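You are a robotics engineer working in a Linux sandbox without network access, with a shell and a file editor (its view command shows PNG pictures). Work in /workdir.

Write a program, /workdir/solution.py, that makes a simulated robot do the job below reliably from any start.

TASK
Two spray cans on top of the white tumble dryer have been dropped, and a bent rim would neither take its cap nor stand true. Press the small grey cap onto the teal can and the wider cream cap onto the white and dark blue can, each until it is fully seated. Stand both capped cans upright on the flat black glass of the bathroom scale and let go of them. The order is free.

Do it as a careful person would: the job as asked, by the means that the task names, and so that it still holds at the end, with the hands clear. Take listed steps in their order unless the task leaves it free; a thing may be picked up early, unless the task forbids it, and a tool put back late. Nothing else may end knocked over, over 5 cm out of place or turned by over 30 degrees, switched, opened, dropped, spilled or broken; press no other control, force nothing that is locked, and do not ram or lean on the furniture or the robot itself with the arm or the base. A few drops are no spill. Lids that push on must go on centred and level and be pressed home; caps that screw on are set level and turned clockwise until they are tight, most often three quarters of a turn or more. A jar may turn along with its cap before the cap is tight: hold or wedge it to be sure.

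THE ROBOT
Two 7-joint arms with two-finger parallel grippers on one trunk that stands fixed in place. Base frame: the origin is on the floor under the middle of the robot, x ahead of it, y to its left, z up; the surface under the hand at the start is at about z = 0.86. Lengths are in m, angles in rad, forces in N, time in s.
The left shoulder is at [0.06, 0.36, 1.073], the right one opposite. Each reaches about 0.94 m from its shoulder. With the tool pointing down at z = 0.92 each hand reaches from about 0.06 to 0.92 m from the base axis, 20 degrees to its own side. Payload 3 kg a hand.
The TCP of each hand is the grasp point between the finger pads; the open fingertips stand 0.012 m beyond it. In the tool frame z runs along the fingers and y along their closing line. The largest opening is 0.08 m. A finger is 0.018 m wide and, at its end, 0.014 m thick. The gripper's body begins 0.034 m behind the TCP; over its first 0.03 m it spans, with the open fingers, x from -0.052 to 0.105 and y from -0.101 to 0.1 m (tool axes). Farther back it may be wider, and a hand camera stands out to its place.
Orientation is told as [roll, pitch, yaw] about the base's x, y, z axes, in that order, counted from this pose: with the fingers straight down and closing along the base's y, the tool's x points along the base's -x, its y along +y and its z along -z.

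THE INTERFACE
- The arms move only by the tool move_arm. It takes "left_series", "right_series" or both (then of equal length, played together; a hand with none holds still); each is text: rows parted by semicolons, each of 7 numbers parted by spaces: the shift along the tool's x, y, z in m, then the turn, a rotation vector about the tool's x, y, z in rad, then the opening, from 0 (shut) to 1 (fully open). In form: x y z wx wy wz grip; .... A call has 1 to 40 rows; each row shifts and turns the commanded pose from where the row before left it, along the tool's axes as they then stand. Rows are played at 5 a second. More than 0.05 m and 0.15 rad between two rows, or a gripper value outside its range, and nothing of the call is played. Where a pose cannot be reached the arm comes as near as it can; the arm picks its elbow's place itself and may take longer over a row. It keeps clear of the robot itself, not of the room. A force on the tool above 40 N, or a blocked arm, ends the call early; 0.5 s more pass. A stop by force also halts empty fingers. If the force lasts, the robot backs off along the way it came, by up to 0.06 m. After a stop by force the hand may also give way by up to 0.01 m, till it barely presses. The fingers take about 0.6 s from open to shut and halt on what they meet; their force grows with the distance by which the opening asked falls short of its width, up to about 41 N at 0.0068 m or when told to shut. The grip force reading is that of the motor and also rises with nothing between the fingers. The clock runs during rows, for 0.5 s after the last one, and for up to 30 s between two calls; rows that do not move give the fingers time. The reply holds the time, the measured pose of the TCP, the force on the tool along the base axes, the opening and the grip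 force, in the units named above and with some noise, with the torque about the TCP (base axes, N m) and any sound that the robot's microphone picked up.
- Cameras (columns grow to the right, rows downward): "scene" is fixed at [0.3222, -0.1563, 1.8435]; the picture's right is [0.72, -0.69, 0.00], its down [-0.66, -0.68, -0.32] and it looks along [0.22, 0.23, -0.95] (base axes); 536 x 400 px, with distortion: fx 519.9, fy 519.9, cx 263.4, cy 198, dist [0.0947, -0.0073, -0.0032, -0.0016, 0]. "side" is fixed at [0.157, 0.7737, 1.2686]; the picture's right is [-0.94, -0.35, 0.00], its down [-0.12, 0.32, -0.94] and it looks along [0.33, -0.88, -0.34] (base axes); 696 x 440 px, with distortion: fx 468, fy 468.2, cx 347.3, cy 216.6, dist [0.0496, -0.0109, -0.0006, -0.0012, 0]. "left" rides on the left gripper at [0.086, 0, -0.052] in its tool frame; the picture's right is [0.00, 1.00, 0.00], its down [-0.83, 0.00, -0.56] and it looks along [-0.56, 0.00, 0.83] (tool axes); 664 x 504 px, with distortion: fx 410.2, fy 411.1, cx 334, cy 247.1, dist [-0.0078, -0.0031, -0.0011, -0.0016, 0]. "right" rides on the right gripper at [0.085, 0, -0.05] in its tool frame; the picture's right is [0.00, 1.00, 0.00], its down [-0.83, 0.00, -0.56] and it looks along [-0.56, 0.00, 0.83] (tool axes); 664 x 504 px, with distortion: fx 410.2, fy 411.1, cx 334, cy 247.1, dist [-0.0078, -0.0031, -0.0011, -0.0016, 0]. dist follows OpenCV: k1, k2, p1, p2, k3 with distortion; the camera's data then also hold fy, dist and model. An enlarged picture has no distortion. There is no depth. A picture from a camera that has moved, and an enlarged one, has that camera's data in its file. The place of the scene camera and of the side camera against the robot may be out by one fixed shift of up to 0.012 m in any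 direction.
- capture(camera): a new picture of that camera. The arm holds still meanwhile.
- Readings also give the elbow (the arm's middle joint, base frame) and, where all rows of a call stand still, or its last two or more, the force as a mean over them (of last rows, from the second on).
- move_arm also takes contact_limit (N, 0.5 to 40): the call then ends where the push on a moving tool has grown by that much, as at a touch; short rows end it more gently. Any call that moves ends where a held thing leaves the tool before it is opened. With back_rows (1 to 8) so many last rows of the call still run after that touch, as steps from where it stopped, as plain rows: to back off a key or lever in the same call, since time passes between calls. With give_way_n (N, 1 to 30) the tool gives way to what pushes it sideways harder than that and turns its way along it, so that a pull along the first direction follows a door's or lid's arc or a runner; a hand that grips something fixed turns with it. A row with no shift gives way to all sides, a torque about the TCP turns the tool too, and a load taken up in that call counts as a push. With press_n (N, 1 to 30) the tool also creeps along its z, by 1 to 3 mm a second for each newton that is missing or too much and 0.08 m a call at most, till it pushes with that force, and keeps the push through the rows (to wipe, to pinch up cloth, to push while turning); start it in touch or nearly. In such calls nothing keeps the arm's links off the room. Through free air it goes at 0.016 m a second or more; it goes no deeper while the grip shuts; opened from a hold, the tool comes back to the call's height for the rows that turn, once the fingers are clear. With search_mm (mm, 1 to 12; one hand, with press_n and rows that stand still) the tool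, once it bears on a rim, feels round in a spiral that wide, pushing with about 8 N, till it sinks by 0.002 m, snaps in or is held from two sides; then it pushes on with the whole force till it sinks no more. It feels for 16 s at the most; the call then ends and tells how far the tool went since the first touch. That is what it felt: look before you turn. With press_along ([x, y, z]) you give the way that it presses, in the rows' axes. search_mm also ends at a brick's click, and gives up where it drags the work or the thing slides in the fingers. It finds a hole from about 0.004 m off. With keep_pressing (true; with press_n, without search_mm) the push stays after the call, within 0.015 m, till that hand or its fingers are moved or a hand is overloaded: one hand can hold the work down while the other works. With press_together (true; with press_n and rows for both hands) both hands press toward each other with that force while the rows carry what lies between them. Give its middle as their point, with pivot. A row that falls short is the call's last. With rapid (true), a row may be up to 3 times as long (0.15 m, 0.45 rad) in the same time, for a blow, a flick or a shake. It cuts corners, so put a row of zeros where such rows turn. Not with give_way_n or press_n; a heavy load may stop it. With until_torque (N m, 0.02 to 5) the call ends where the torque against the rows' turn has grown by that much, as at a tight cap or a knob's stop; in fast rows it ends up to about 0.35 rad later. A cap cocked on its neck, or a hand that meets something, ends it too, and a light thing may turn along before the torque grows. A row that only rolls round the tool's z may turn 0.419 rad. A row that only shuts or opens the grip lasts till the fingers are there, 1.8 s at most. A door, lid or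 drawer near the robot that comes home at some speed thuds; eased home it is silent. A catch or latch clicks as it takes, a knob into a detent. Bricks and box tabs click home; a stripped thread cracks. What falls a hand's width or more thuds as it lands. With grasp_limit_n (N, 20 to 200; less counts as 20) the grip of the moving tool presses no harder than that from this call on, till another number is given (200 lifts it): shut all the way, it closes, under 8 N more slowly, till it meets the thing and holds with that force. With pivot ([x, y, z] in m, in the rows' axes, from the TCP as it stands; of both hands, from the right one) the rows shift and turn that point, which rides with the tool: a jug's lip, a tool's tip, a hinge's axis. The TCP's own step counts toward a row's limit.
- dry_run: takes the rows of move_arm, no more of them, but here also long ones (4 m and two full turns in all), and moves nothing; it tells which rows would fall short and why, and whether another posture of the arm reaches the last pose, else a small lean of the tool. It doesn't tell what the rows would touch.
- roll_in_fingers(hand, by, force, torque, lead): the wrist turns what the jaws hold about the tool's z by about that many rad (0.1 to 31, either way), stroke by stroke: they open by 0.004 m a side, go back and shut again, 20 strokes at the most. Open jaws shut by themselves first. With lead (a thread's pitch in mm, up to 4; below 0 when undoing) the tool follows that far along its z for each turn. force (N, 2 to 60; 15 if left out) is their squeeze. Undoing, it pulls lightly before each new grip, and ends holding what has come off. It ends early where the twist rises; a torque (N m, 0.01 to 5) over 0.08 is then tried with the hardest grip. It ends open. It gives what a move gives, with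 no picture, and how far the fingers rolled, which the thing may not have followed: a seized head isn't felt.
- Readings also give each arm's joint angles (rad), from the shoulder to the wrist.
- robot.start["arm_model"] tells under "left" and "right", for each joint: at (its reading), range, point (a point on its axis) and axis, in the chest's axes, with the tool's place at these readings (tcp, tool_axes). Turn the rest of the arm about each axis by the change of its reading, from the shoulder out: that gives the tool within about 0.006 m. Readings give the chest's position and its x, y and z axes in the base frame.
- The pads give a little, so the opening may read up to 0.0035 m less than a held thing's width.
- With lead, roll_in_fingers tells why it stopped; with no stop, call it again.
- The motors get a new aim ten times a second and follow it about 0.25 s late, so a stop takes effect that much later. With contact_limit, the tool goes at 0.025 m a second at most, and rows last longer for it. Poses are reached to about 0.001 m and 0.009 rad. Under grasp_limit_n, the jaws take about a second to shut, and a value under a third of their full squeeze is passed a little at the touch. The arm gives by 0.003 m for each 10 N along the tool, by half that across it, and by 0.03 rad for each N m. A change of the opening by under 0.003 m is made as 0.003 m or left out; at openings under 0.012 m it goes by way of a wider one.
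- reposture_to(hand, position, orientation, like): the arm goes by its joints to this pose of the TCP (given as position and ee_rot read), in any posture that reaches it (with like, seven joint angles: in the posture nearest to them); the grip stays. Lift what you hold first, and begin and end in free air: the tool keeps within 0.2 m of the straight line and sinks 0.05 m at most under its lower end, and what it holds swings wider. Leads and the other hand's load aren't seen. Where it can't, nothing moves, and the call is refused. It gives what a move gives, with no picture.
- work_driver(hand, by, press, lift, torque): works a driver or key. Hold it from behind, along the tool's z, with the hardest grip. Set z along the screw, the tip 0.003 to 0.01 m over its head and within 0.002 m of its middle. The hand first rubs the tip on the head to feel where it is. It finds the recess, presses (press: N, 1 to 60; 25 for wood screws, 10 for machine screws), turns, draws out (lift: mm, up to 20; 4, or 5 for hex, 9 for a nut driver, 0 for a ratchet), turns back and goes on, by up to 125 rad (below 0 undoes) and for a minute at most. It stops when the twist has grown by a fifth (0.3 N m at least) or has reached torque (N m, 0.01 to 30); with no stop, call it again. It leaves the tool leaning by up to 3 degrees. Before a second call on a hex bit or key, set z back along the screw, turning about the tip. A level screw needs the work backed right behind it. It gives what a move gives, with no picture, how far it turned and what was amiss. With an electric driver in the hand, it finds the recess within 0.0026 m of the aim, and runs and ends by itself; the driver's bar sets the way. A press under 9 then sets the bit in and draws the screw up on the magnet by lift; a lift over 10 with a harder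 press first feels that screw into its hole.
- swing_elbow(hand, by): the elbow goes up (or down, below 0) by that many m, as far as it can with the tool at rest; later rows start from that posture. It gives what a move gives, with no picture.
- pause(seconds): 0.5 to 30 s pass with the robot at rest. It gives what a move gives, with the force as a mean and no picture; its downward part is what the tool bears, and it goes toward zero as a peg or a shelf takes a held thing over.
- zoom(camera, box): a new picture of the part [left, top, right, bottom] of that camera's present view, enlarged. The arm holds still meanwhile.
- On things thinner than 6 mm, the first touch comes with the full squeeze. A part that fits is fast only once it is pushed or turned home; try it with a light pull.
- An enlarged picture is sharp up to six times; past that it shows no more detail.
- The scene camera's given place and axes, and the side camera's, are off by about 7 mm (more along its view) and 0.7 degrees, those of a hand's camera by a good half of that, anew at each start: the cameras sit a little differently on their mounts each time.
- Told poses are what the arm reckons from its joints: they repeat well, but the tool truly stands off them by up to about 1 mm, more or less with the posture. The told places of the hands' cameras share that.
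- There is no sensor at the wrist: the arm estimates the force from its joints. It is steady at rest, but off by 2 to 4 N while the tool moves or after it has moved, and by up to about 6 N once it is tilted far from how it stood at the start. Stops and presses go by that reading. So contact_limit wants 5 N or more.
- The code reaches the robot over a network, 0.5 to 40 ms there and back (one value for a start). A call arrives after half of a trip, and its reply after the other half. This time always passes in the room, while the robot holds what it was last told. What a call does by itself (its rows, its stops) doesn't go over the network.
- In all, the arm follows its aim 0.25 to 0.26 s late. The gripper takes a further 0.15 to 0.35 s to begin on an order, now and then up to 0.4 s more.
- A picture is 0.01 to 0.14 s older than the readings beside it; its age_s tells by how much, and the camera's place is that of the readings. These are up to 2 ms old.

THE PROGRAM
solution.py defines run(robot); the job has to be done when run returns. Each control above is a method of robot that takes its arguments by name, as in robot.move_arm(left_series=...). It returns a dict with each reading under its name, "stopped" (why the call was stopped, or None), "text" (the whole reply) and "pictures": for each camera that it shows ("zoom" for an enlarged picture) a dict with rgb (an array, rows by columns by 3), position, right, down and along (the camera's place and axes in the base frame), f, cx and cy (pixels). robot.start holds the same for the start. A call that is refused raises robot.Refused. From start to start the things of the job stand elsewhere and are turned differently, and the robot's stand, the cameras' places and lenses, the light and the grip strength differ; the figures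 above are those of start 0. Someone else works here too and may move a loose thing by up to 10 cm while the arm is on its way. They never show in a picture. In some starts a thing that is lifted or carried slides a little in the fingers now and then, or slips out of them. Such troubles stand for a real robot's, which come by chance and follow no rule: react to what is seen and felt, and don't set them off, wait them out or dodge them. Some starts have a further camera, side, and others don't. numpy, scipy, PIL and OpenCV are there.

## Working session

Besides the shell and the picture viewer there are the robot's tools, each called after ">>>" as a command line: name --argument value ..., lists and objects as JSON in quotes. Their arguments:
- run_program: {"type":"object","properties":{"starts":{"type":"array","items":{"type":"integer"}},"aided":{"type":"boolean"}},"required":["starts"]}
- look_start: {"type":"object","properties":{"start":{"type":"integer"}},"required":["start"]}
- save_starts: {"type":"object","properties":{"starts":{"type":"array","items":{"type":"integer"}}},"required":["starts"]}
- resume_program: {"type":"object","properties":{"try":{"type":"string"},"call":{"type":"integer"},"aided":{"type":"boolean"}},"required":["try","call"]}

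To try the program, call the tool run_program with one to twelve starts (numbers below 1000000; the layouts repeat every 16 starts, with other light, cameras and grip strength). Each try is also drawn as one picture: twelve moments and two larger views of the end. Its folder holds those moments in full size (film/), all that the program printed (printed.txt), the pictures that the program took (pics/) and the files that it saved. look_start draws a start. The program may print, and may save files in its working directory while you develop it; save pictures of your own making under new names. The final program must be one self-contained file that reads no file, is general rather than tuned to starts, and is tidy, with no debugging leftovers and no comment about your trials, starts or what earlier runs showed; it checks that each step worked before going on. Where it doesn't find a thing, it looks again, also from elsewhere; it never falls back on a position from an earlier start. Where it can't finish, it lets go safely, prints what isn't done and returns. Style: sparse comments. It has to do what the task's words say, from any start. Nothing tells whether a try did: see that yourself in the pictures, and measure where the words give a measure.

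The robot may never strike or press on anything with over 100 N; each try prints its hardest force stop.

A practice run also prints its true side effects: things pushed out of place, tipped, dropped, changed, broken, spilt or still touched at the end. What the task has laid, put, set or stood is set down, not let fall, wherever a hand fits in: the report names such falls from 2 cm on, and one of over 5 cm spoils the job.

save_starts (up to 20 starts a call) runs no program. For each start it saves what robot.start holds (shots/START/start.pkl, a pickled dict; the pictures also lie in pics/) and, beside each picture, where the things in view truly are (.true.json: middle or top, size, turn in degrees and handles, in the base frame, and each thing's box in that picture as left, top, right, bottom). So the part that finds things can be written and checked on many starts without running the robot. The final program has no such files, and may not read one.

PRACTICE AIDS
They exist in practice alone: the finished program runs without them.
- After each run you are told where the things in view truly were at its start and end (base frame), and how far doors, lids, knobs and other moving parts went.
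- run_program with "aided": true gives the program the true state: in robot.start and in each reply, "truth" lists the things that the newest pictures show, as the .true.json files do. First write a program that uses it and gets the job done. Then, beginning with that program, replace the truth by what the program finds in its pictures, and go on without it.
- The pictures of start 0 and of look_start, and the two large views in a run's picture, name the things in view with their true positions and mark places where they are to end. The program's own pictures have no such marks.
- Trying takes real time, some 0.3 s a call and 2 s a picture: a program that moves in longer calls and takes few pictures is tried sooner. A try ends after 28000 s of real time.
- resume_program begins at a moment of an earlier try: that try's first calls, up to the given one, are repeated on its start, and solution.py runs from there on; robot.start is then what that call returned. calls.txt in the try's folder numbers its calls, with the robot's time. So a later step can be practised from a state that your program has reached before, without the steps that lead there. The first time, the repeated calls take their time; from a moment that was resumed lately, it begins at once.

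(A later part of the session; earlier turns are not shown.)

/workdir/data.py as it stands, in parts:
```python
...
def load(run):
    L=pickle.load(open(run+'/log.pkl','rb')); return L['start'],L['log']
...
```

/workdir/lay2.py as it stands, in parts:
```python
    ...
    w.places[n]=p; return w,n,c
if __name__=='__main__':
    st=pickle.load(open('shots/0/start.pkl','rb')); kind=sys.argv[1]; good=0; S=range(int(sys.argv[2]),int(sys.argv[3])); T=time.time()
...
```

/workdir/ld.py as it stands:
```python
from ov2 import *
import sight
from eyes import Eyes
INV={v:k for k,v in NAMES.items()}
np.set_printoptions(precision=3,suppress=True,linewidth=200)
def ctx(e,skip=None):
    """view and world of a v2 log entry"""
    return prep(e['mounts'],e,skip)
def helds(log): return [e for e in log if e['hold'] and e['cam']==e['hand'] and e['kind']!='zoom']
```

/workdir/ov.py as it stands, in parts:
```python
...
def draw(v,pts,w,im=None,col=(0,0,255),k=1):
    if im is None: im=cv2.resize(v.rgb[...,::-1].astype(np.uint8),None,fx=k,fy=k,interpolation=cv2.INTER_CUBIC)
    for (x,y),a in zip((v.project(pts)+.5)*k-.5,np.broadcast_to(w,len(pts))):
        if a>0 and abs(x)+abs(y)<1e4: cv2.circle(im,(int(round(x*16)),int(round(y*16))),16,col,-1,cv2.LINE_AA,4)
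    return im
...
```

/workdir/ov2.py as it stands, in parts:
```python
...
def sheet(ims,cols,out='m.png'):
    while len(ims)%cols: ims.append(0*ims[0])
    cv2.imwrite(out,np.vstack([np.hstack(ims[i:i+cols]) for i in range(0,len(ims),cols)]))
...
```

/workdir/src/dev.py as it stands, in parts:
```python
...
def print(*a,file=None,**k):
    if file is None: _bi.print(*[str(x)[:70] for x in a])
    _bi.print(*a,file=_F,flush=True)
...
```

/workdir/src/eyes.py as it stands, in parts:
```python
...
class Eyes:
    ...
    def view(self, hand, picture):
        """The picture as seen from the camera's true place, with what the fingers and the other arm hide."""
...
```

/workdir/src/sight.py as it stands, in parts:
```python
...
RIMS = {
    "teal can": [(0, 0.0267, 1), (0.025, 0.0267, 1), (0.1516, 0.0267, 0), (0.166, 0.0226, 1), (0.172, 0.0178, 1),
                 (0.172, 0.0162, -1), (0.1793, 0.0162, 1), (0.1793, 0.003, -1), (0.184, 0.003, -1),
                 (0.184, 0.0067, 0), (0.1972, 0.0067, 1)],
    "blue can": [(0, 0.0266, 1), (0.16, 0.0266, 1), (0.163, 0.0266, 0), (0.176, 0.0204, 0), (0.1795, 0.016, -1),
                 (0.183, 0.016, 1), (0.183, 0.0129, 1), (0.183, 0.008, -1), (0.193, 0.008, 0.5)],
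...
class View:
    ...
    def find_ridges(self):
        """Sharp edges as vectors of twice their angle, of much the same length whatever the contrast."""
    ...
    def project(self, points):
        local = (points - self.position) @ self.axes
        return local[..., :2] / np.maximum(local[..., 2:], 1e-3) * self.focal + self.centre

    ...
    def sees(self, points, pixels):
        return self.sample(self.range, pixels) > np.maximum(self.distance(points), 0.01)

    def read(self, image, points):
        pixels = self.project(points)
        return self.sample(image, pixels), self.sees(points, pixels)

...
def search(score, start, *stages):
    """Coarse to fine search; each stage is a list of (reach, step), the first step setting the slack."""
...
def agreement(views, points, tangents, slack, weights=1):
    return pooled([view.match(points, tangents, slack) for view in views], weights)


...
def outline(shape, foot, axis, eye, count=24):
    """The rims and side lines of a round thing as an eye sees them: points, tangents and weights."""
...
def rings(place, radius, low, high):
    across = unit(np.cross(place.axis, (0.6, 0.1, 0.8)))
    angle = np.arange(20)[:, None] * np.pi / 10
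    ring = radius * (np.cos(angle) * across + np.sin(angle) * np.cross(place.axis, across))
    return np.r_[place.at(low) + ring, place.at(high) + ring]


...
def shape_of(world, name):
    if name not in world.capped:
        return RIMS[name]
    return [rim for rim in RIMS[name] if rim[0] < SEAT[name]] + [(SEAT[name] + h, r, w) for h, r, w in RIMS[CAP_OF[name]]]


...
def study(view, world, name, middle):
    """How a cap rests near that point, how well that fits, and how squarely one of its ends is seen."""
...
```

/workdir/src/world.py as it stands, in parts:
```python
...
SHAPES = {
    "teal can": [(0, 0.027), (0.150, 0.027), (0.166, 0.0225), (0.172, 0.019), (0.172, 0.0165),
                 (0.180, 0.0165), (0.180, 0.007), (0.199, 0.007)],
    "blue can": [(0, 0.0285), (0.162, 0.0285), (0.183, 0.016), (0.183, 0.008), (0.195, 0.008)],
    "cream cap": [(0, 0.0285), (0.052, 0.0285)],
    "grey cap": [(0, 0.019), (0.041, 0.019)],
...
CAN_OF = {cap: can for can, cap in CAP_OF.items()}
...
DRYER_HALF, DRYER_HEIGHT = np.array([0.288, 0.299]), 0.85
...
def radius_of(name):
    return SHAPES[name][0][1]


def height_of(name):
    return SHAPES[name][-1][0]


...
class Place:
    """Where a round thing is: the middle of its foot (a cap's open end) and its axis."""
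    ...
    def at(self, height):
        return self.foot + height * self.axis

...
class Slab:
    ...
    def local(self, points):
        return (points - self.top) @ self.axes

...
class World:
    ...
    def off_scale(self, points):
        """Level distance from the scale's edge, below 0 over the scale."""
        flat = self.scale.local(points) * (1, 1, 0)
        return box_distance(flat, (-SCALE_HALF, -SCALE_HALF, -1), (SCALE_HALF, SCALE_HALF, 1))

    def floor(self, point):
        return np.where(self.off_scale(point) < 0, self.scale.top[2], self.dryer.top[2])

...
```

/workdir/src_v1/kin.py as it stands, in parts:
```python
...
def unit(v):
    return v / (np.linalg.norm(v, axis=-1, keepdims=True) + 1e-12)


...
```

>>> run_program --starts '[201,204,207,210]' --aided true

```text
start 201: the program ran to its end; ended at 544 s after 344 calls; force stops 0; side effects: none; picture: runs/017_start201/film.png
truly, at the start (base frame, m): air freshener bottle middle [0.529, -0.118, 0.94], turned 63.0 degrees; bathroom scale pan top [0.524, 0.24, 0.874], turned 90.0 degrees; air freshener can middle [0.518, 0.034, 0.947], turned 110.0 degrees; air freshener nozzle middle [0.529, -0.118, 1.041], slid to -0.0 (shut 0.0, open 0.004); air freshener cap middle [0.42, -0.12, 0.87], turned 90.0 degrees; ironing press lid middle [0.672, -0.6, 1.165], turned to 61.7 degrees (shut 0.0, open 62.0); lid middle [0.642, 0.01, 0.876], turned 90.0 degrees; bathroom scale middle [0.542, 0.24, 0.862], turned 90.0 degrees; linen napkin middle [0.596, -0.596, 0.971], its own corners [[0.711, -0.724, 0.971], [0.72, -0.491, 0.972], [0.498, -0.476, 0.971], [0.488, -0.711, 0.972]], 100% lying open; laundry tongs middle [0.311, -0.424, 0.875], turned 90.0 degrees
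truly, at the end (base frame, m): air freshener bottle middle [0.529, -0.118, 0.94], turned 63.0 degrees; bathroom scale pan top [0.524, 0.24, 0.874], turned 90.0 degrees; air freshener can middle [0.525, 0.161, 0.971], turned 108.0 degrees; ironing press lid middle [0.672, -0.6, 1.165], turned to 61.7 degrees (shut 0.0, open 62.0); air freshener cap middle [0.532, -0.117, 1.068], turned 67.0 degrees; laundry tongs middle [0.311, -0.424, 0.875], turned 90.0 degrees; air freshener nozzle middle [0.529, -0.118, 1.041], slid to -0.0 (shut 0.0, open 0.004)
truly, parts that move: air freshener nozzle slides from 0 (shut) to 4 (open) mm: -0 at the start, -0 to 3.5 on the way, -0 at the end; ironing press lid turns from 0 (shut) to 62 (open) degrees: 61.7 at the start, 61.7 to 61.7 on the way, 61.7 at the end; tumble dryer start button slides from 0 (shut) to 2 (open) mm: -0 at the start, -0 to -0 on the way, -0 at the end; tumble dryer power button slides from 0 (shut) to 2 (open) mm: -0 at the start, -0 to -0 on the way, -0 at the end; tumble dryer program dial turns from 0 (shut) to 315 (open) degrees: -0 at the start, -0 to -0 on the way, -0 at the end; tumble dryer water tank slides from 0 (shut) to 200 (open) mm: 0 at the start, 0 to 0 on the way, 0 at the end
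harness grey cap stopped in row 21 (left hand): the held thing left the tool; the comma
Setback: the grey cap has moved
Setback: the grey cap has moved
Setback: the grey cap has moved
Setback: the grey cap has moved
Setback: the grey cap is not where it was
Setback: the blue can is not where it was
Setback: the blue can is not where it was
Setback: stopped in row 34 (left hand): the held thing left the tool; the comma
Not done: the grey cap is not on the teal can.
Not done: the teal can does not stand on the scale.

start 204: the program ran to its end; ended at 241 s after 157 calls; force stops 0; side effects: none; picture: runs/017_start204/film.png
truly, at the start (base frame, m): air freshener bottle middle [0.392, -0.041, 0.94], turned 159.0 degrees; bathroom scale pan top [0.612, 0.176, 0.874], turned 90.0 degrees; air freshener can middle [0.5, -0.049, 0.947], turned 148.0 degrees; air freshener nozzle middle [0.392, -0.041, 1.041], slid to -0.0 (shut 0.0, open 0.004); softener bottle middle [0.805, 0.221, 1.526], turned -98.0 degrees; softener bottle middle [0.807, 0.13, 1.526], turned -96.0 degrees; white vinegar bottle middle [0.811, 0.03, 1.526], turned -96.0 degrees; bathroom scale middle [0.63, 0.176, 0.862], turned 90.0 degrees; air freshener cap middle [0.47, -0.12, 0.87], turned 90.0 degrees; hand wash bottle middle [0.808, -0.072, 1.495], turned -82.0 degrees; soap flakes jar middle [0.806, -0.281, 1.47], turned -85.0 degrees; wash booster bottle middle [0.812, -0.179, 1.516], turned -88.0 degrees; lid middle [0.73, -0.054, 0.876], turned 90.0 degrees; citric acid jar middle [0.806, -0.401, 1.47], turned -93.0 degrees; softener flip cap middle [0.805, 0.221, 1.636], turned to -0.0 degrees (shut 0.0, open 150.0)
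truly, at the end (base frame, m): air freshener bottle middle [0.557, 0.098, 0.964], turned 159.0 degrees; bathroom scale pan top [0.612, 0.176, 0.874], turned 90.0 degrees; air freshener can middle [0.5, -0.049, 0.947], turned 148.0 degrees; laundry tongs middle [0.361, -0.424, 0.875], turned 90.0 degrees
truly, parts that move: air freshener nozzle slides from 0 (shut) to 4 (open) mm: -0 at the start, -0 to -0 on the way, -0 at the end; softener flip cap turns from 0 (shut) to 150 (open) degrees: -0 at the start, -0 to -0 on the way, -0 at the end; tumble dryer start button slides from 0 (shut) to 2 (open) mm: -0 at the start, -0 to -0 on the way, -0 at the end; tumble dryer power button slides from 0 (shut) to 2 (open) mm: -0 at the start, -0 to -0 on the way, -0 at the end; tumble dryer program dial turns from 0 (shut) to 315 (open) degrees: -0 at the start, -0 to -0 on the way, -0 at the end; ironing press lid turns from 0 (shut) to 62 (open) degrees: 61.7 at the start, 61.7 to 61.7 on the way, 61.7 at the end; tumble dryer water tank slides from 0 (shut) to 200 (open) mm: 0 at the start, 0 to 0 on the way, 0 at the end
no way grey cap 0
harness cream cap stopped in row 7 (left hand): the held thing left the tool; the comman
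Setback: the teal can slid in the fingers
Not done: the cream cap is not on the blue can.
Not done: the blue can does not stand on the scale.

start 207: the program ran to its end; ended at 474 s after 298 calls; force stops 0; side effects: none; picture: runs/017_start207/film.png
truly, at the start (base frame, m): air freshener bottle middle [0.529, 0.019, 0.94], turned 179.0 degrees; bathroom scale pan top [0.714, 0.29, 0.874], turned 90.0 degrees; air freshener can middle [0.607, -0.003, 0.947], turned -85.0 degrees; air freshener nozzle middle [0.529, 0.019, 1.041], slid to -0.0 (shut 0.0, open 0.004); soap flakes jar middle [0.755, -0.231, 1.47], turned -85.0 degrees; wash booster bottle middle [0.762, -0.129, 1.516], turned -88.0 degrees; ironing press lid middle [0.672, -0.55, 1.165], turned to 61.7 degrees (shut 0.0, open 62.0); hand wash bottle middle [0.758, -0.023, 1.495], turned -82.0 degrees; baking soda jar middle [0.761, -0.459, 1.47], turned -85.0 degrees; air freshener cap middle [0.42, -0.07, 0.87], turned 90.0 degrees; linen napkin middle [0.596, -0.546, 0.971], its own corners [[0.711, -0.675, 0.971], [0.72, -0.441, 0.972], [0.498, -0.426, 0.971], [0.488, -0.661, 0.972]], 100% lying open; bathroom scale middle [0.732, 0.29, 0.862], turned 90.0 degrees
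truly, at the end (base frame, m): air freshener bottle middle [0.652, 0.212, 0.964], turned -158.0 degrees; bathroom scale pan top [0.714, 0.29, 0.874], turned 90.0 degrees; air freshener can middle [0.651, 0.373, 0.971], turned -51.0 degrees; ironing press lid middle [0.672, -0.55, 1.165], turned to 61.7 degrees (shut 0.0, open 62.0); laundry tongs middle [0.31, -0.374, 0.875], turned 90.0 degrees; lid middle [0.651, 0.373, 1.064], turned -163.0 degrees; linen napkin middle [0.596, -0.546, 0.971], its own corners [[0.711, -0.675, 0.971], [0.72, -0.441, 0.972], [0.498, -0.426, 0.971], [0.488, -0.661, 0.972]], 100% lying open
truly, parts that move: air freshener nozzle slides from 0 (shut) to 4 (open) mm: -0 at the start, -0 to -0 on the way, -0 at the end; ironing press lid turns from 0 (shut) to 62 (open) degrees: 61.7 at the start, 61.7 to 61.7 on the way, 61.7 at the end; tumble dryer start button slides from 0 (shut) to 2 (open) mm: -0 at the start, -0 to -0 on the way, -0 at the end; tumble dryer power button slides from 0 (shut) to 2 (open) mm: -0 at the start, -0 to -0 on the way, -0 at the end; tumble dryer program dial turns from 0 (shut) to 315 (open) degrees: -0 at the start, -0 to -0 on the way, -0 at the end; tumble dryer water tank slides from 0 (shut) to 200 (open) mm: 0 at the start, 0 to 0 on the way, 0 at the end; spin dryer timer turns from 0 (shut) to 180 (open) degrees: 0 at the start, 0 to 0 on the way, 0 at the end; spin dryer lid turns from 0 (shut) to 98 (open) degrees: -0 at the start, -0 to -0 on the way, -0 at the end
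harness cream cap stopped in row 40 (right hand): the held thing left the tool; the comm

start 210: the program ran to its end; ended at 607 s after 430 calls; force stops 8, the hardest at 46 N; side effects: air freshener/cap is still touched; picture: runs/017_start210/film.png
truly, at the start (base frame, m): air freshener bottle middle [0.612, 0.013, 0.94], turned 150.0 degrees; bathroom scale pan top [0.575, 0.24, 0.874], turned 90.0 degrees; air freshener can middle [0.73, -0.116, 0.947], turned 63.0 degrees; air freshener nozzle middle [0.612, 0.013, 1.041], slid to -0.0 (shut 0.0, open 0.004); bathroom scale middle [0.593, 0.24, 0.862], turned 90.0 degrees; air freshener cap middle [0.47, -0.12, 0.87], turned 90.0 degrees; laundry tongs middle [0.361, -0.424, 0.875], turned 90.0 degrees; ironing press lid middle [0.722, -0.6, 1.165], turned to 61.7 degrees (shut 0.0, open 62.0); lid middle [0.693, 0.01, 0.876], turned 90.0 degrees
truly, at the end (base frame, m): air freshener bottle middle [0.615, 0.011, 0.941], turned 150.0 degrees; bathroom scale pan top [0.575, 0.24, 0.874], turned 90.0 degrees; air freshener can middle [0.73, -0.116, 0.947], turned 63.0 degrees; air freshener cap middle [0.329, 0.562, 1.295], turned -41.0 degrees; laundry tongs middle [0.361, -0.424, 0.875], turned 90.0 degrees
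truly, parts that move: air freshener nozzle slides from 0 (shut) to 4 (open) mm: -0 at the start, -0 to 3.5 on the way, -0 at the end; ironing press lid turns from 0 (shut) to 62 (open) degrees: 61.7 at the start, 61.7 to 61.7 on the way, 61.7 at the end; tumble dryer start button slides from 0 (shut) to 2 (open) mm: -0 at the start, -0 to -0 on the way, -0 at the end; tumble dryer power button slides from 0 (shut) to 2 (open) mm: -0 at the start, -0 to -0 on the way, -0 at the end; tumble dryer program dial turns from 0 (shut) to 315 (open) degrees: -0 at the start, -0 to -0 on the way, -0 at the end; tumble dryer water tank slides from 0 (shut) to 200 (open) mm: 0 at the start, 0 to 0 on the way, 0 at the end
no way grey cap 1
harness cream cap the cream cap is not where it was
Setback: the cream cap has moved
Setback: the cream cap has moved
Setback: the teal can is not where it was
Setback: the grey cap does not go on
Setback: the cream cap has moved
Setback: the grey cap does not go on
Setback: the grey cap does not go on
Setback: the grey cap is not where it was
Setback: the grey cap does not go on
Setback: the teal can is not where it was
Setback: the teal can is not where it was
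Setback: the teal can is not where it was
Not done: the grey cap is not on the teal can.
Not done: the teal can does not stand on the scale.
Not done: the cream cap is not on the blue can.
Not done: the blue can does not stand on the scale.
```

```bash
cd /workdir && python rep.py 017 | cut -c1-1100; cat > smp.py <<'EOF'
from ld import *
def samples(pat='runs/017*'):
    for r in sorted(glob.glob(pat)):
        st,log=load(r)
        for e in log:
            if e['kind']=='zoom' and e['tag'].startswith('sample'):
                a=e['tag'].split(); n=' '.join(a[1:3]); x=np.array(a[3:],float); P=Place(x[:3],x[3:]); t=e['truth'][INV[n]]
                e['hold']=None; v,w=ctx(e,n); c=P.at(height_of(n)/2); f=unit(v.position-c)@P.axis
                yield r[-3:],e,n,P,t,v,w,f
if __name__=='__main__':
    S=list(samples())
    for r,e,n,P,t,v,w,f in S: print(r,e['n'],n[0],round(P.axis[2]),t['tilt'],'f%.1f'%f,'e%d'%(1000*np.linalg.norm(P.at(height_of(n)/2)-t['centre'])),end=' | ')
    for n0,out in (('grey cap','m.png'),('cream cap','m2.png')):
        ims=[]
        for r,e,n,P,t,v,w,f in sorted(S,key=lambda s:s[-1]):
            if n==n0 and (abs(f)>.25) and (t['tilt']>20 or len(ims)%3==0 or e['n']%3==0):
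                im=cv2.resize(v.rgb[...,::-1].astype(np.uint8),(210,160),interpolation=cv2.INTER_AREA); cv2.putText(im,'%s %d %.1f'%(r,e['n'],f),(2,12),0,.45,(0,0,255)); ims.append(im)
        sheet(ims[:24]+ims[24:][-12:],6,out)
EOF
OMP_NUM_THREADS=1 python smp.py
```

```text
017_start201 gcap:l-150 *thud gcap:l-15 slid[-1.1, 0.0, 11.3] *click *click retry *click slid[-5.6, 0.0, 26.2] *click *click *click [the grey cap has moved] miss['grey cap'] gcap:l0 [the grey cap has moved] miss['grey cap'] miss['grey cap'] miss['grey cap'] miss['grey cap'] miss['grey cap'] gcap:l-75 [the grey cap has moved] miss['grey cap'] miss['grey cap'] miss['grey cap'] miss['grey cap'] miss['grey cap'] ccap:r-25 [the grey cap has moved] miss['grey cap'] miss['grey cap'] miss['grey cap'] miss['grey cap'] miss['grey cap'] gcap:l-35 [the grey cap is not where it was] miss['grey cap'] miss['grey cap'] miss['grey cap'] miss['grey cap'] miss['grey cap'] ccap:l15 [the blue can is not where it was] miss['grey cap'] miss['grey cap'] miss['grey cap'] miss['grey cap'] miss['grey cap'] >>ccap:l15 [the blue can is not where it was] miss['grey cap'] miss['grey cap'] miss['grey cap'] miss['grey cap'] miss['grey cap'] >>ccap:l15 slid[2.5, 0.0, 9.4] *thud [stopped in row 34 (left hand): the held thing left the tool; the comma] miss['grey cap'] miss['grey cap'] miss['grey cap'] miss['grey cap'] 
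017_start204 ccap:r130 slid[-5.0, 0.0, 4.2] ccap:l-65 gcap:r-25 *snap14 tcan:l0 slid[-2.0, 0.0, 12.7] [the teal can slid in the fingers] tcan:r0 [Not done: the cream cap is not on the blue can.] [Not done: the blue can does not stand on the scale.] | err 5.7 cpu 33 s
017_start207 gcap:r130 gcap:l-55 slid[-9.4, 0.0, 6.6] ccap:l130 slid[-3.8, 0.0, 5.2] ccap:r35 *thud gcap:r-150 gcap:r-65 *snap12 tcan:l15 ccap:r-150 ccap:l45 *snap23 bcan:l15 | err 5.7 cpu 74 s
017_start210 gcap:l-150 ccap:l130 gcap:r45 [the cream cap has moved] gcap:r45 [the cream cap has moved] gcap:l-75 [the teal can is not where it was] >>gcap:l-75 slid[3.4, 0.0, -0.9] *click retry *click slid[9.3, 0.0, -2.0] retry *click retry *click retry *click retry *click retry *click retry *click retry *click retry *click retry *click retry *click retry *click [the grey cap does not go on] >>gcap:l-75 gcap:r45 [the cream cap has moved] gcap:l-65 *click retry *click retry *click slid[9.0, 0.0, -4.5] *click retry *click retry *click retry *click retry *click retry retry *click retry *click retry *click retry *click retry *click [the grey cap does not go on] >>gcap:l-65 *click *click retry *click retry *click retry *click retry *click retry *click retry *click retry *click retry retry retry *click retry *click retry *click [the grey cap does not go on] >>gcap:l-65 [the grey cap is not where it was] gcap:l55 *click held? retry *click held? retry held? *click retry *click held? retry *click held? retry held? *click retry *click held? retry *click held? retry *click held? retry *click h
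201 7 g 1 0 f0.9 e3 | 201 10 g 1 0 f0.7 e3 | 201 13 g 1 0 f0.7 e3 | 201 16 g 1 0 f0.8 e3 | 201 18 g 1 0 f0.5 e3 | 204 7 g 1 0 f1.0 e5 | 204 10 g 1 0 f0.9 e5 | 204 13 g 1 0 f1.0 e5 | 204 16 g 1 0 f0.7 e5 | 204 18 g 1 0 f0.5 e5 | 204 21 c 1 0 f0.7 e3 | 204 24 c 1 0 f1.0 e3 | 204 27 c 1 0 f0.7 e3 | 204 30 c 1 0 f0.6 e3 | 204 32 c 1 0 f0.5 e3 | 204 56 c 0 90 f-0.5 e3 | 204 59 c 0 90 f0.3 e3 | 204 62 c 0 90 f0.3 e3 | 204 65 c 0 90 f0.4 e3 | 204 67 c 0 90 f-0.8 e3 | 207 7 g 1 0 f1.0 e1 | 207 10 g 1 0 f0.9 e1 | 207 13 g 1 0 f0.7 e1 | 207 16 g 1 0 f0.7 e1 | 207 18 g 1 0 f0.5 e1 | 207 41 g 0 90 f0.7 e0 | 207 44 g 0 90 f0.7 e0 | 207 47 g 0 90 f0.7 e0 | 207 50 g 0 90 f0.8 e0 | 207 52 g 0 90 f-0.5 e0 | 207 75 g -1 180 f-1.0 e0 | 207 78 g -1 180 f-0.9 e0 | 207 81 g -1 180 f-1.0 e0 | 207 84 g -1 180 f-0.5 e0 | 207 86 g -1 180 f-0.7 e0 | 207 89 c 1 0 f0.7 e4 | 207 92 c 1 0 f0.7 e4 | 207 95 c 1 0 f0.7 e4 | 207 98 c 1 0 f0.5 e4 | 207 100 c 1 0 f0.5 e4 | 207 123 c 0 90 f-0.6 e3 | 207 126 c 0 90 f-0.7 e3 | 207 129 c 0 90 f-0.1 e3 | 207 132 c 0 90 f-0.7 e3 | 207 134 c 0 90 f-0.1 e3 | 210 7 g 1 0 f0.9 e1 | 210 10 g 1 0 f0.9 e1 | 210 13 g 1 0 f0.7 e1 | 210 16 g 1 0 f0.7 e1 | 210 18 g 1 0 f0.5 e1 | 210 41 g 0 90 f0.0 e0 | 210 44 g 0 90 f-0.1 e0 | 210 47 g 0 90 f-0.3 e0 | 210 50 g 0 90 f0.7 e0 | 210 52 g 0 90 f-0.8 e0 | 210 55 c 1 0 f0.9 e3 | 210 58 c 1 0 f0.9 e3 | 210 61 c 1 0 f0.7 e3 | 210 64 c 1 0 f0.6 e3 | 210 66 c 1 0 f0.5 e3 | 
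```

View /workdir/m.png

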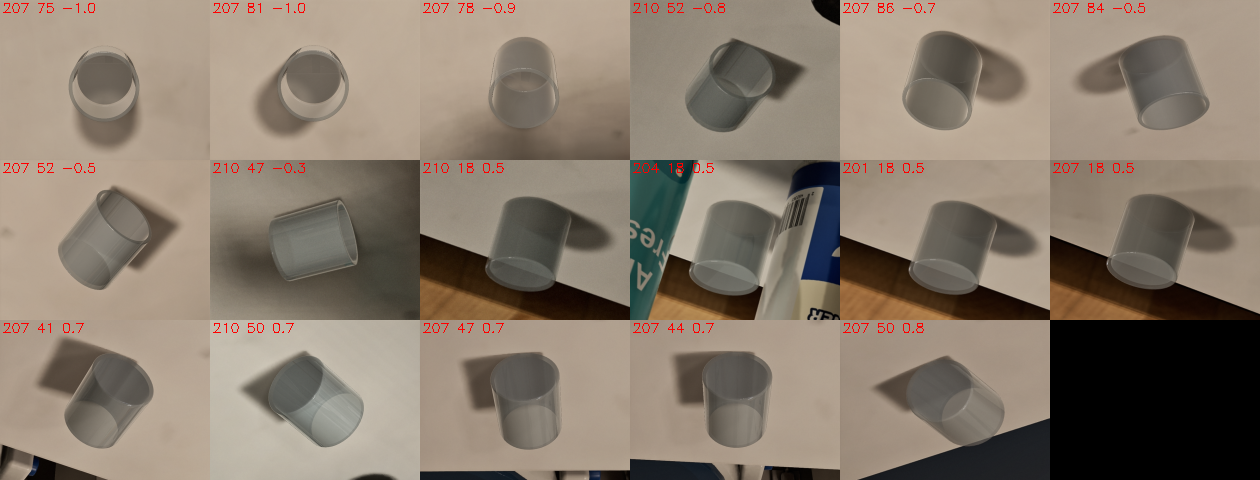

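View /workdir/m2.png

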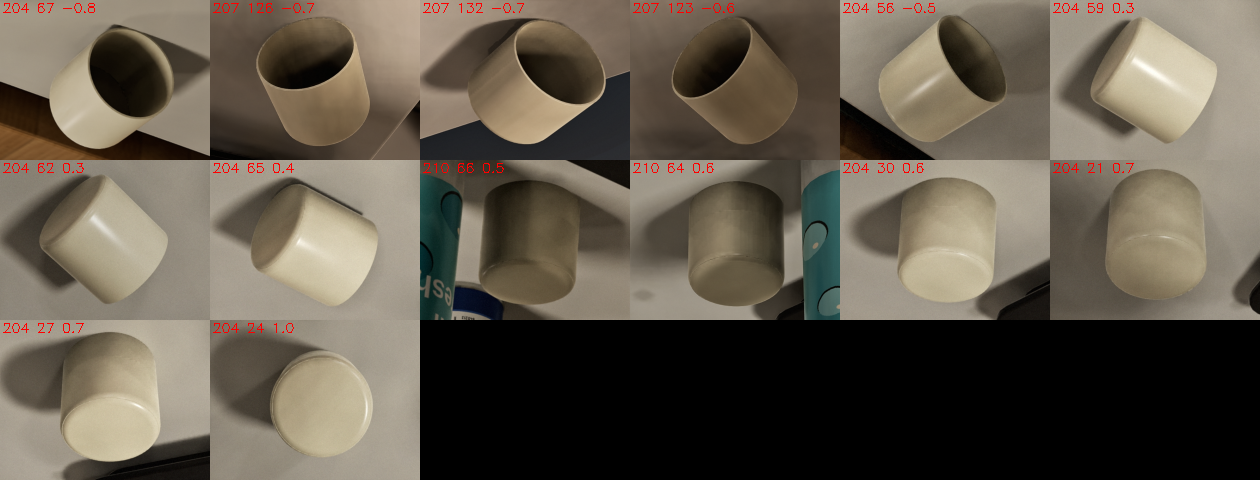

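```bash
cd /workdir && cat > ev9.py <<'EOF'
from smp import *
def disc(end,radius):
    return np.concatenate([rings(end,k*radius,0,0)[:20] for k in (.2,.45,.65,.8)])
def crescents(view,world,name,place):
    ends=[place,Place(place.at(height_of(name)),place.axis)]; r=radius_of(name); out=[]
    black=world.off_scale(place.foot)<0
    image=view.light if black else np.log(view.smooth[...,2]/view.smooth[...,0])
    for end,other in (ends,ends[::-1]):
        pts=disc(end,r); ray=pts-view.position
        cross=view.position+ray*(((other.foot-view.position)@place.axis)/(ray@place.axis))[:,None]
        ground=view.position+ray*((world.floor(place.foot)-view.position[2])/ray[:,2])[:,None]
        val,seen=view.read(image,pts)
        ok=(np.linalg.norm(cross-other.foot,axis=1)>1.1*r)&(view.read(view.range,pts)[0]>5)&((world.off_scale(ground)<0)==black)&(np.abs(world.dryer.local(ground)[:,:2])<DRYER_HALF-.005).all(1)
        out.append((np.median(val[ok]) if ok.sum()>8 else np.nan,ok.sum()))
    return out[1][0]-out[0][0],min(out[0][1],out[1][1])
for n0 in CAN_OF:
  o=[]
  for r,e,n,P,t,v,w,f in samples():
    if n!=n0: continue
    Q,q,fc=study(v,w,n,P.at(height_of(n)/2)+(.005,-.006,0))
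    if Q.axis@P.axis<0: Q=Place(Q.at(height_of(n)),-Q.axis)
    if n=='grey cap': d,k=crescents(v,w,n,Q); s='%.3f/%d'%(d,k)
    else:
        end=Q if f<0 else Place(Q.at(.05),Q.axis); s='%.2f'%(np.median(v.read(v.light,rings(end,.027,0,0))[0])-np.median(v.read(v.light,disc(end,.026))[0]))
    o.append((round(P.axis[2]),f,'%s z%d f%.1f q%.2f%s %s|'%(r,round(P.axis[2]),f,q,'' if Q.axis@P.axis>.98 else ' BAD',s)))
  print(n0,*[x[2] for x in sorted(o)])
EOF
OMP_NUM_THREADS=1 python ev9.py; for r in runs/017*; do echo $r $(grep -E "take/fingers|NEXT_STEP \(" $r/trace.txt | sed -E "s/.*NEXT_STEP \('(.)[a-z]* (...)', '[a-z]*', (-?[0-9]+).*/\1\2\3/; s/.* g ([0-9.]+) ([0-9.]+).*/=\1,\2/" | tr '\n' ' '); done
```

```text
grey cap 207 z-1 f-1.0 q0.55 nan/0| 207 z-1 f-1.0 q0.62 nan/0| 207 z-1 f-0.9 q0.56 0.005/42| 207 z-1 f-0.7 q0.64 0.003/80| 207 z-1 f-0.5 q0.55 0.024/80| 210 z0 f-0.8 q0.42 0.033/68| 207 z0 f-0.5 q0.54 0.025/80| 210 z0 f-0.3 q0.50 0.015/80| 210 z0 f-0.1 q0.47 0.019/80| 210 z0 f0.0 q0.40 -0.029/80| 207 z0 f0.7 q0.56 0.047/80| 210 z0 f0.7 q0.52 0.008/80| 207 z0 f0.7 q0.51 0.046/80| 207 z0 f0.7 q0.54 0.045/80| 207 z0 f0.8 q0.48 0.055/59| 210 z1 f0.5 q0.46 nan/4| 204 z1 f0.5 q0.52 nan/0| 201 z1 f0.5 q0.52 nan/2| 207 z1 f0.5 q0.51 0.068/17| 207 z1 f0.7 q0.55 0.030/80| 201 z1 f0.7 q0.53 0.073/80| 201 z1 f0.7 q0.53 -0.061/80| 210 z1 f0.7 q0.64 0.054/80| 207 z1 f0.7 q0.57 0.020/80| 204 z1 f0.7 q0.47 0.018/66| 210 z1 f0.7 q0.61 0.052/80| 201 z1 f0.8 q0.52 -0.054/79| 207 z1 f0.9 q0.55 0.045/44| 201 z1 f0.9 q0.53 -0.023/46| 204 z1 f0.9 q0.44 0.038/45| 210 z1 f0.9 q0.62 0.068/40| 210 z1 f0.9 q0.65 0.065/42| 207 z1 f1.0 q0.54 nan/0| 204 z1 f1.0 q0.52 nan/0| 204 z1 f1.0 q0.48 nan/0|
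cream cap 204 z0 f-0.8 q0.51 0.94| 207 z0 f-0.7 q0.60 0.52| 207 z0 f-0.7 q0.57 0.71| 207 z0 f-0.6 q0.61 0.70| 204 z0 f-0.5 q0.45 0.52| 207 z0 f-0.1 q0.59 0.51| 207 z0 f-0.1 q0.56 -0.01| 204 z0 f0.3 q0.39 -0.01| 204 z0 f0.3 q0.39 0.02| 204 z0 f0.4 q0.35 0.07| 204 z1 f0.5 q0.51 -0.01| 207 z1 f0.5 q0.60 -0.06| 207 z1 f0.5 q0.58 -0.08| 210 z1 f0.5 q0.50 0.12| 210 z1 f0.6 q0.57 0.25| 204 z1 f0.6 q0.49 -0.09| 207 z1 f0.7 q0.62 0.05| 207 z1 f0.7 q0.63 -0.02| 207 z1 f0.7 q0.61 -0.20| 204 z1 f0.7 q0.50 -0.10| 204 z1 f0.7 q0.49 -0.20| 210 z1 f0.7 q0.47 -0.23| 210 z1 f0.9 q0.58 0.32| 210 z1 f0.9 q0.46 0.06| 204 z1 f1.0 q0.57 -0.15|
runs/017_start201 gcap-150 =0.0348,21.5 gcap-15 =0.0343,20.7 gcap0 gcap-75 ccap-25 gcap-35 ccap15 =0.0521,20.8 ccap45 =0.0518,20.5 bcan0 =0.057,21.3
runs/017_start204 ccap130 =0.0515,26.0 ccap-65 =0.0508,26.4 gcap-25 =0.0338,27.5 tcan0 =0.037,28.1 tcan0 =0.0377,28.2
runs/017_start207 gcap130 =0.0328,37.9 gcap-55 =0.0328,38.5 ccap130 =0.0515,35.2 ccap35 =0.0515,38.0 gcap-150 =0.0328,38.5 gcap-65 =0.0328,38.0 tcan15 =0.0374,37.8 ccap-150 =0.0518,37.9 ccap45 =0.0515,37.6 bcan15 =0.0569,37.6
runs/017_start210 gcap-150 =0.0333,32.3 ccap130 gcap45 gcap45 gcap-75 =0.0333,31.0 gcap45 gcap-65 =0.0333,32.0 gcap55 =0.0333,32.3 gcap45 =0.0337,31.2
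```

```bash
cd /workdir && cat > v6.py <<'EOF'
from smp import *
ims=[]
want=[('207',86),('207',78),('210',52),('207',52),('201',10),('201',13),('210',13),('207',41),('201',7),('204',7),('207',75),('210',50)]
S={(s[0],s[1]['n']):s for s in samples()}
for k in want:
    r,e,n,P,t,v,w,f=S[k]; pts,tg,wt=outline(RIMS[n],P.foot,P.axis,v.position); px=v.project(pts); c=(px.min(0)+px.max(0))/2; s=330/(np.ptp(px,axis=0).max()*1.2)
    im=cv2.warpAffine(v.rgb[...,::-1],np.array([[s,0,165-s*c[0]],[0,s,165-s*c[1]]]),(330,330),flags=cv2.INTER_CUBIC); m=np.median(im[100:230,100:230])
    im=np.clip((im-m)*(260/m)+125,0,255).astype(np.uint8); cv2.putText(im,'%s %d z%d f%.1f'%(r,e['n'],round(P.axis[2]),f),(2,12),0,.45,(0,0,255)); ims.append(im)
sheet(ims,4)
EOF
OMP_NUM_THREADS=1 python v6.py
```

```text
(no output)
```

View /workdir/m.png

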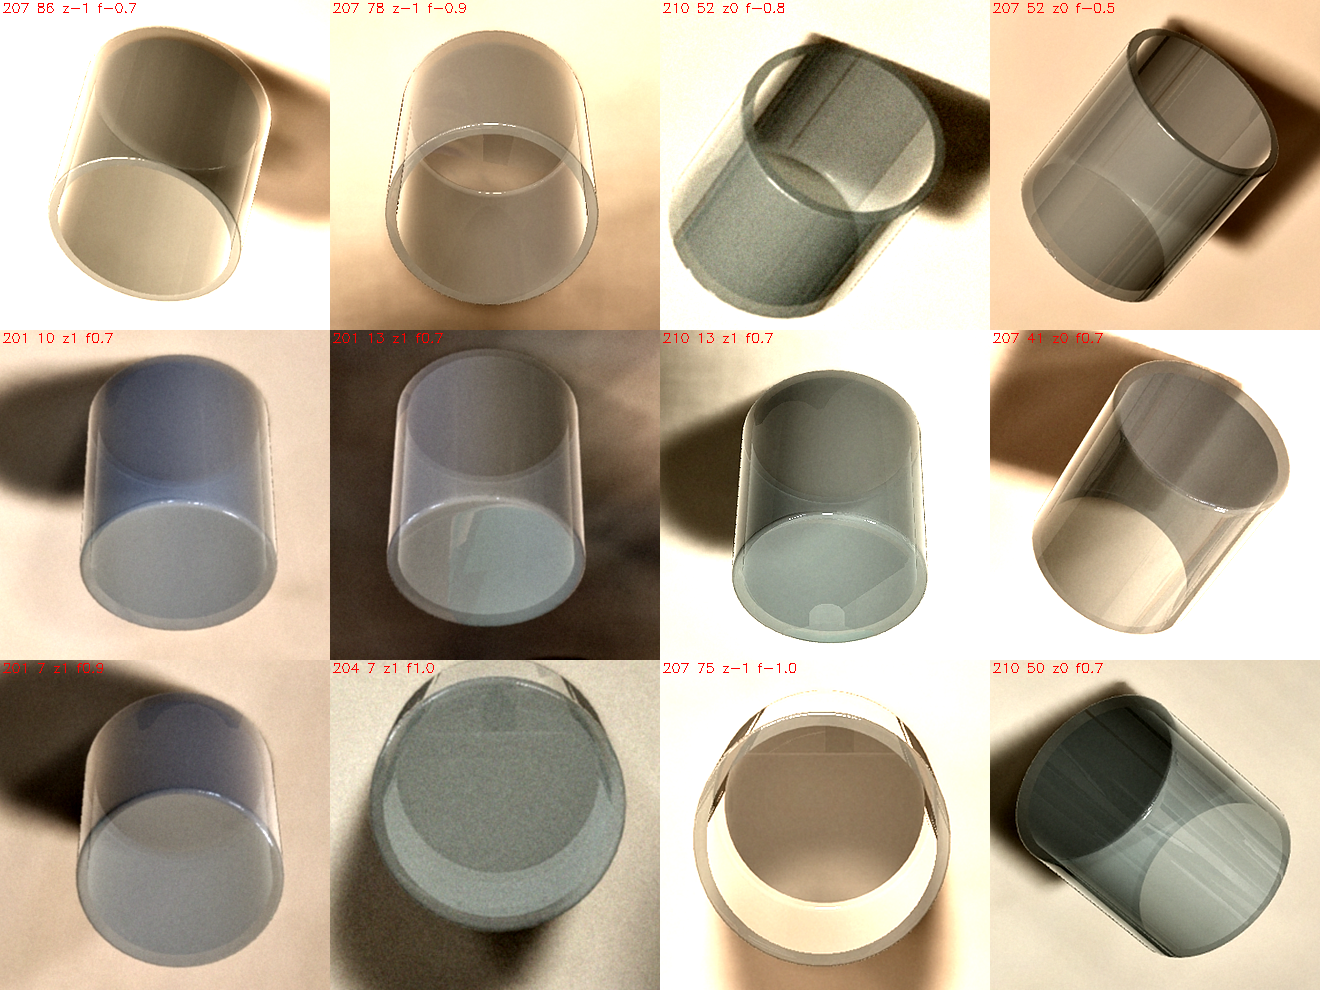

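```bash
cd /workdir && cat > ev9.py <<'EOF'
from smp import *
import os
if not os.path.exists('sm.pkl') or len(sys.argv)>1:
    out=[]
    for r,e,n,P,t,v,w,f in samples('runs/01[789]*'):
        Q,q,fc=study(v,w,n,P.at(height_of(n)/2)+(.005,-.006,0))
        if Q.axis@P.axis<0: Q=Place(Q.at(height_of(n)),-Q.axis)
        v.ridges={}; v.smooth=v.white=v.open=None; v.rgb=v.rgb.astype(np.uint8); out.append((r,e['n'],n,P,Q,v,w,f,q))
    pickle.dump(out,open('sm.pkl','wb'))
S=pickle.load(open('sm.pkl','rb'))
def ring(end,radius,toward):
    u=unit(toward-end.axis*(toward@end.axis)); a=(np.arange(48)+.5)[:,None]*np.pi/24
    return end.foot+radius*(np.cos(a)*u+np.sin(a)*np.cross(end.axis,u))
o=[]
for r,k,n,P,Q,v,w,f,q in S:
    if n!='grey cap': continue
    v.rgb=v.rgb.astype(np.float32); v.ridges={0:v.find_ridges()}
    end=Place(Q.foot,-Q.axis) if f<0 else Place(Q.at(.0406),Q.axis); to=v.position-end.foot
    pts=ring(end,.0188,to); tg=np.cross(end.axis,pts-end.foot)/.0188
    b,s=search(lambda g,sl:agreement([v],pts+(g@v.axes[:,:2].T)[:,None],np.broadcast_to(tg,(len(g),48,3)),sl),(0,0),[(.0008,.0002)]*2)
    end.foot+=v.axes[:,:2]@b
    L=[v.read(v.light,ring(end,x,to))[0] for x in (.0161,.0178,.0197)]
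    inner,outer=L[0]-L[1],L[2]-L[1]; side=np.abs(np.sin((np.arange(48)+.5)*np.pi/24))>.8
    o.append((round(P.axis[2]),f,'%s z%d f%.1f in %.3f side %.3f out %.2f rat %.2f'%(r,round(P.axis[2]),f,np.median(np.abs(inner)),np.median(inner[side]),np.median(np.abs(outer[side])),(inner*outer)[side].sum()/(outer[side]**2).sum())))
o=[x[2] for x in sorted(o)]
for i in range(0,len(o),2): print(*o[i:i+2],sep='  ||  ')
EOF
OMP_NUM_THREADS=1 python ev9.py
```

```text
207 z-1 f-1.0 in 0.214 side 0.190 out 0.25 rat 0.08  ||  207 z-1 f-1.0 in 0.204 side 0.235 out 0.22 rat 0.05
207 z-1 f-0.9 in 0.089 side 0.115 out 0.15 rat 0.51  ||  207 z-1 f-0.7 in 0.109 side 0.072 out 0.28 rat 0.14
207 z-1 f-0.5 in 0.083 side 0.058 out 0.29 rat 0.10  ||  210 z0 f-0.8 in 0.217 side 0.329 out 0.35 rat 0.19
207 z0 f-0.5 in 0.209 side 0.109 out 0.22 rat -0.19  ||  210 z0 f-0.3 in 0.085 side -0.274 out 0.45 rat 0.46
210 z0 f-0.1 in 0.070 side -0.156 out 0.06 rat 0.30  ||  210 z0 f0.0 in 0.045 side -0.086 out 0.06 rat -0.42
207 z0 f0.7 in 0.041 side -0.070 out 0.20 rat -0.37  ||  210 z0 f0.7 in 0.052 side -0.055 out 0.25 rat -0.26
207 z0 f0.7 in 0.044 side 0.003 out 0.26 rat -0.29  ||  207 z0 f0.7 in 0.048 side 0.013 out 0.28 rat -0.26
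207 z0 f0.8 in 0.046 side 0.020 out 0.27 rat -0.05  ||  210 z1 f0.5 in 0.058 side 0.003 out 0.79 rat -0.05
204 z1 f0.5 in 0.035 side 0.001 out 0.79 rat -0.05  ||  201 z1 f0.5 in 0.035 side -0.016 out 0.90 rat -0.06
207 z1 f0.5 in 0.018 side -0.002 out 1.08 rat -0.07  ||  207 z1 f0.7 in 0.017 side 0.023 out 0.14 rat 0.12
201 z1 f0.7 in 0.049 side 0.107 out 0.25 rat -0.41  ||  201 z1 f0.7 in 0.022 side -0.011 out 0.22 rat -0.06
210 z1 f0.7 in 0.041 side -0.042 out 0.32 rat -0.11  ||  207 z1 f0.7 in 0.016 side 0.009 out 0.15 rat 0.02
204 z1 f0.7 in 0.021 side 0.020 out 0.15 rat -0.13  ||  210 z1 f0.7 in 0.026 side -0.031 out 0.27 rat -0.12
201 z1 f0.8 in 0.020 side -0.007 out 0.20 rat -0.06  ||  207 z1 f0.9 in 0.029 side 0.072 out 0.14 rat -0.21
201 z1 f0.9 in 0.021 side 0.029 out 0.15 rat 0.09  ||  204 z1 f0.9 in 0.025 side -0.000 out 0.11 rat -0.06
210 z1 f0.9 in 0.037 side 0.037 out 0.31 rat -0.36  ||  210 z1 f0.9 in 0.033 side 0.007 out 0.27 rat -0.29
207 z1 f1.0 in 0.071 side 0.095 out 0.12 rat -0.31  ||  204 z1 f1.0 in 0.068 side 0.001 out 0.18 rat -0.17
204 z1 f1.0 in 0.044 side 0.048 out 0.19 rat -0.44
```

```bash
cd /workdir && grep -A4 "harness cream" runs/017_start204/trace.txt | grep SURVEY | cut -c1-400; grep -B3 -A1 "harness cream" runs/017_start210/trace.txt | cut -c1-250; grep -E "SURVEY|Setback|NEXT_STEP" runs/017_start210/trace.txt | sed -n 4,13p | sed -E "s/'(teal|blue) can[^']*', //g" | cut -c1-260;  grep -A5 "harness grey" runs/017_start201/trace.txt | grep SURVEY | sed -E "s/'(teal|blue) can[^']*', //g" | cut -c1-400; cat > v7.py <<'EOF'
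from ld import *
ims=[]
for r in sys.argv[1:]:
    st,log=load('runs/'+r); T=open('runs/'+r+'/trace.txt').read().split('\n'); seen=set()
    for i,l in enumerate(T):
        if 'is not where' in l and l not in seen:
            seen.add(l); k=int(next(x for x in T[i:] if x[:1].isdigit()).split()[0]); n=[x for x in SHAPES if x in l][0]
            e=[e for e in log if e['n']<k and e['cam']==e['hand'] and 'check' in e['tag']][-1]; v,w=ctx(e,n); P=w.places[n]
            pts,tg,wt=outline(shape_of(w,n),P.foot,P.axis,v.position,24); im=cv2.resize(draw(v,pts,wt*v.sees(pts,v.project(pts))),(420,320),interpolation=cv2.INTER_AREA); cv2.putText(im,'%s %d %s'%(r[-3:],e['n'],n),(2,12),0,.45,(0,255,255)); ims.append(im)
sheet(ims,3)
EOF
OMP_NUM_THREADS=1 python v7.py 017_start201 017_start210
```

```text
    SURVEY ('missing', [], [0.632, 0.178, 0.874], ['teal can [0.394, -0.041, 0.95] e[2.4, 0.4, 9.5] t0', 'blue can [0.502, -0.05, 0.948] e[2.4, -0.5, 0.5] t0', 'cream cap [0.741, -0.135, 0.876][-0.0, -0.0, -1.0] e[5.8, 3.0, 0.0] t180', 'grey cap [0.476, -0.124, 0.87] e[6.3, -3.6, 0.5] t0'])
67 mine/take/travel/move l 113.5 [0.6937, 0.0087, 1.0439] [0.0, 0.87, 0.77] F [-1.8, -1.2, -1.2] g 0.0799 0.1 
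    CHECK None
70 mine/take/travel/move l 118.7 [0.7127, 0.0288, 0.95] [-0.01, 0.87, 0.77] F [-1.5, -0.7, -0.5] g 0.0799 0.0 
harness cream cap the cream cap is not where it was
73 _run_code/mine/recover/wait r 120.5 [0.3303, -0.4003, 1.2999] [0.0, -0.35, 0.85] F [1.3, 0.4, -1.7] g 0.0799 0.1 
    NEXT_STEP ('cream cap', 'left', 130, [0.691, 0.007, 0.89, 0.771, -0.873], [0.517, -0.095, 0.891, -0.447, 0.348], np.float64(6.3))
    SURVEY ('missing', [], [0.592, 0.24, 0.874], ['cream cap [0.695, 0.012, 0.876][-0.0, -0.0, -1.0] e[1.7, 1.5, 0.0] t0', 'grey cap [0.452, -0.007, 0.869][-0.1, 1.0, 0.0] e[2.2, 0.7, 0.0] t90'])
    NEXT_STEP ('grey cap', 'right', 45, [0.45, -0.003, 0.869, 1.651, -0.785], [0.613, 0.01, 1.047, 0.61, 0.785], np.float64(23.0))
Setback: the cream cap has moved
    SURVEY ('missing', [], [0.592, 0.24, 0.874], ['cream cap [0.691, 0.01, 0.876][-0.0, -0.0, -1.0] e[-1.9, -0.4, 0.0] t0', 'grey cap [0.449, -0.009, 0.869][-0.1, 1.0, 0.0] e[-0.8, -0.6, 0.0] t90'])
    NEXT_STEP ('grey cap', 'right', 45, [0.45, -0.003, 0.869, 1.651, -0.785], [0.613, 0.01, 1.047, 1.65, 0.785], np.float64(23.8))
Setback: the cream cap has moved
    SURVEY ('missing', [], [0.592, 0.24, 0.874], ['cream cap [0.695, 0.012, 0.876] e[2.2, 1.6, 0.0] t0', 'grey cap [0.452, -0.007, 0.869][-0.1, 1.0, 0.0] e[2.2, 1.1, 0.0] t90'])
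    NEXT_STEP ('grey cap', 'left', -75, [0.45, -0.003, 0.869, -1.49, 0.262], [0.613, 0.01, 1.047, 0.717, -1.309], np.float64(5.4))
Setback: the teal can is not where it was
    SURVEY ('missing', [], [0.544, 0.243, 0.874], ['cream cap [0.65, 0.009, 0.876] e[8.5, -1.5, 0.0] t0', 'grey cap [0.461, -0.145, 0.87] e[2.2, 0.7, 0.5] t180'])
```

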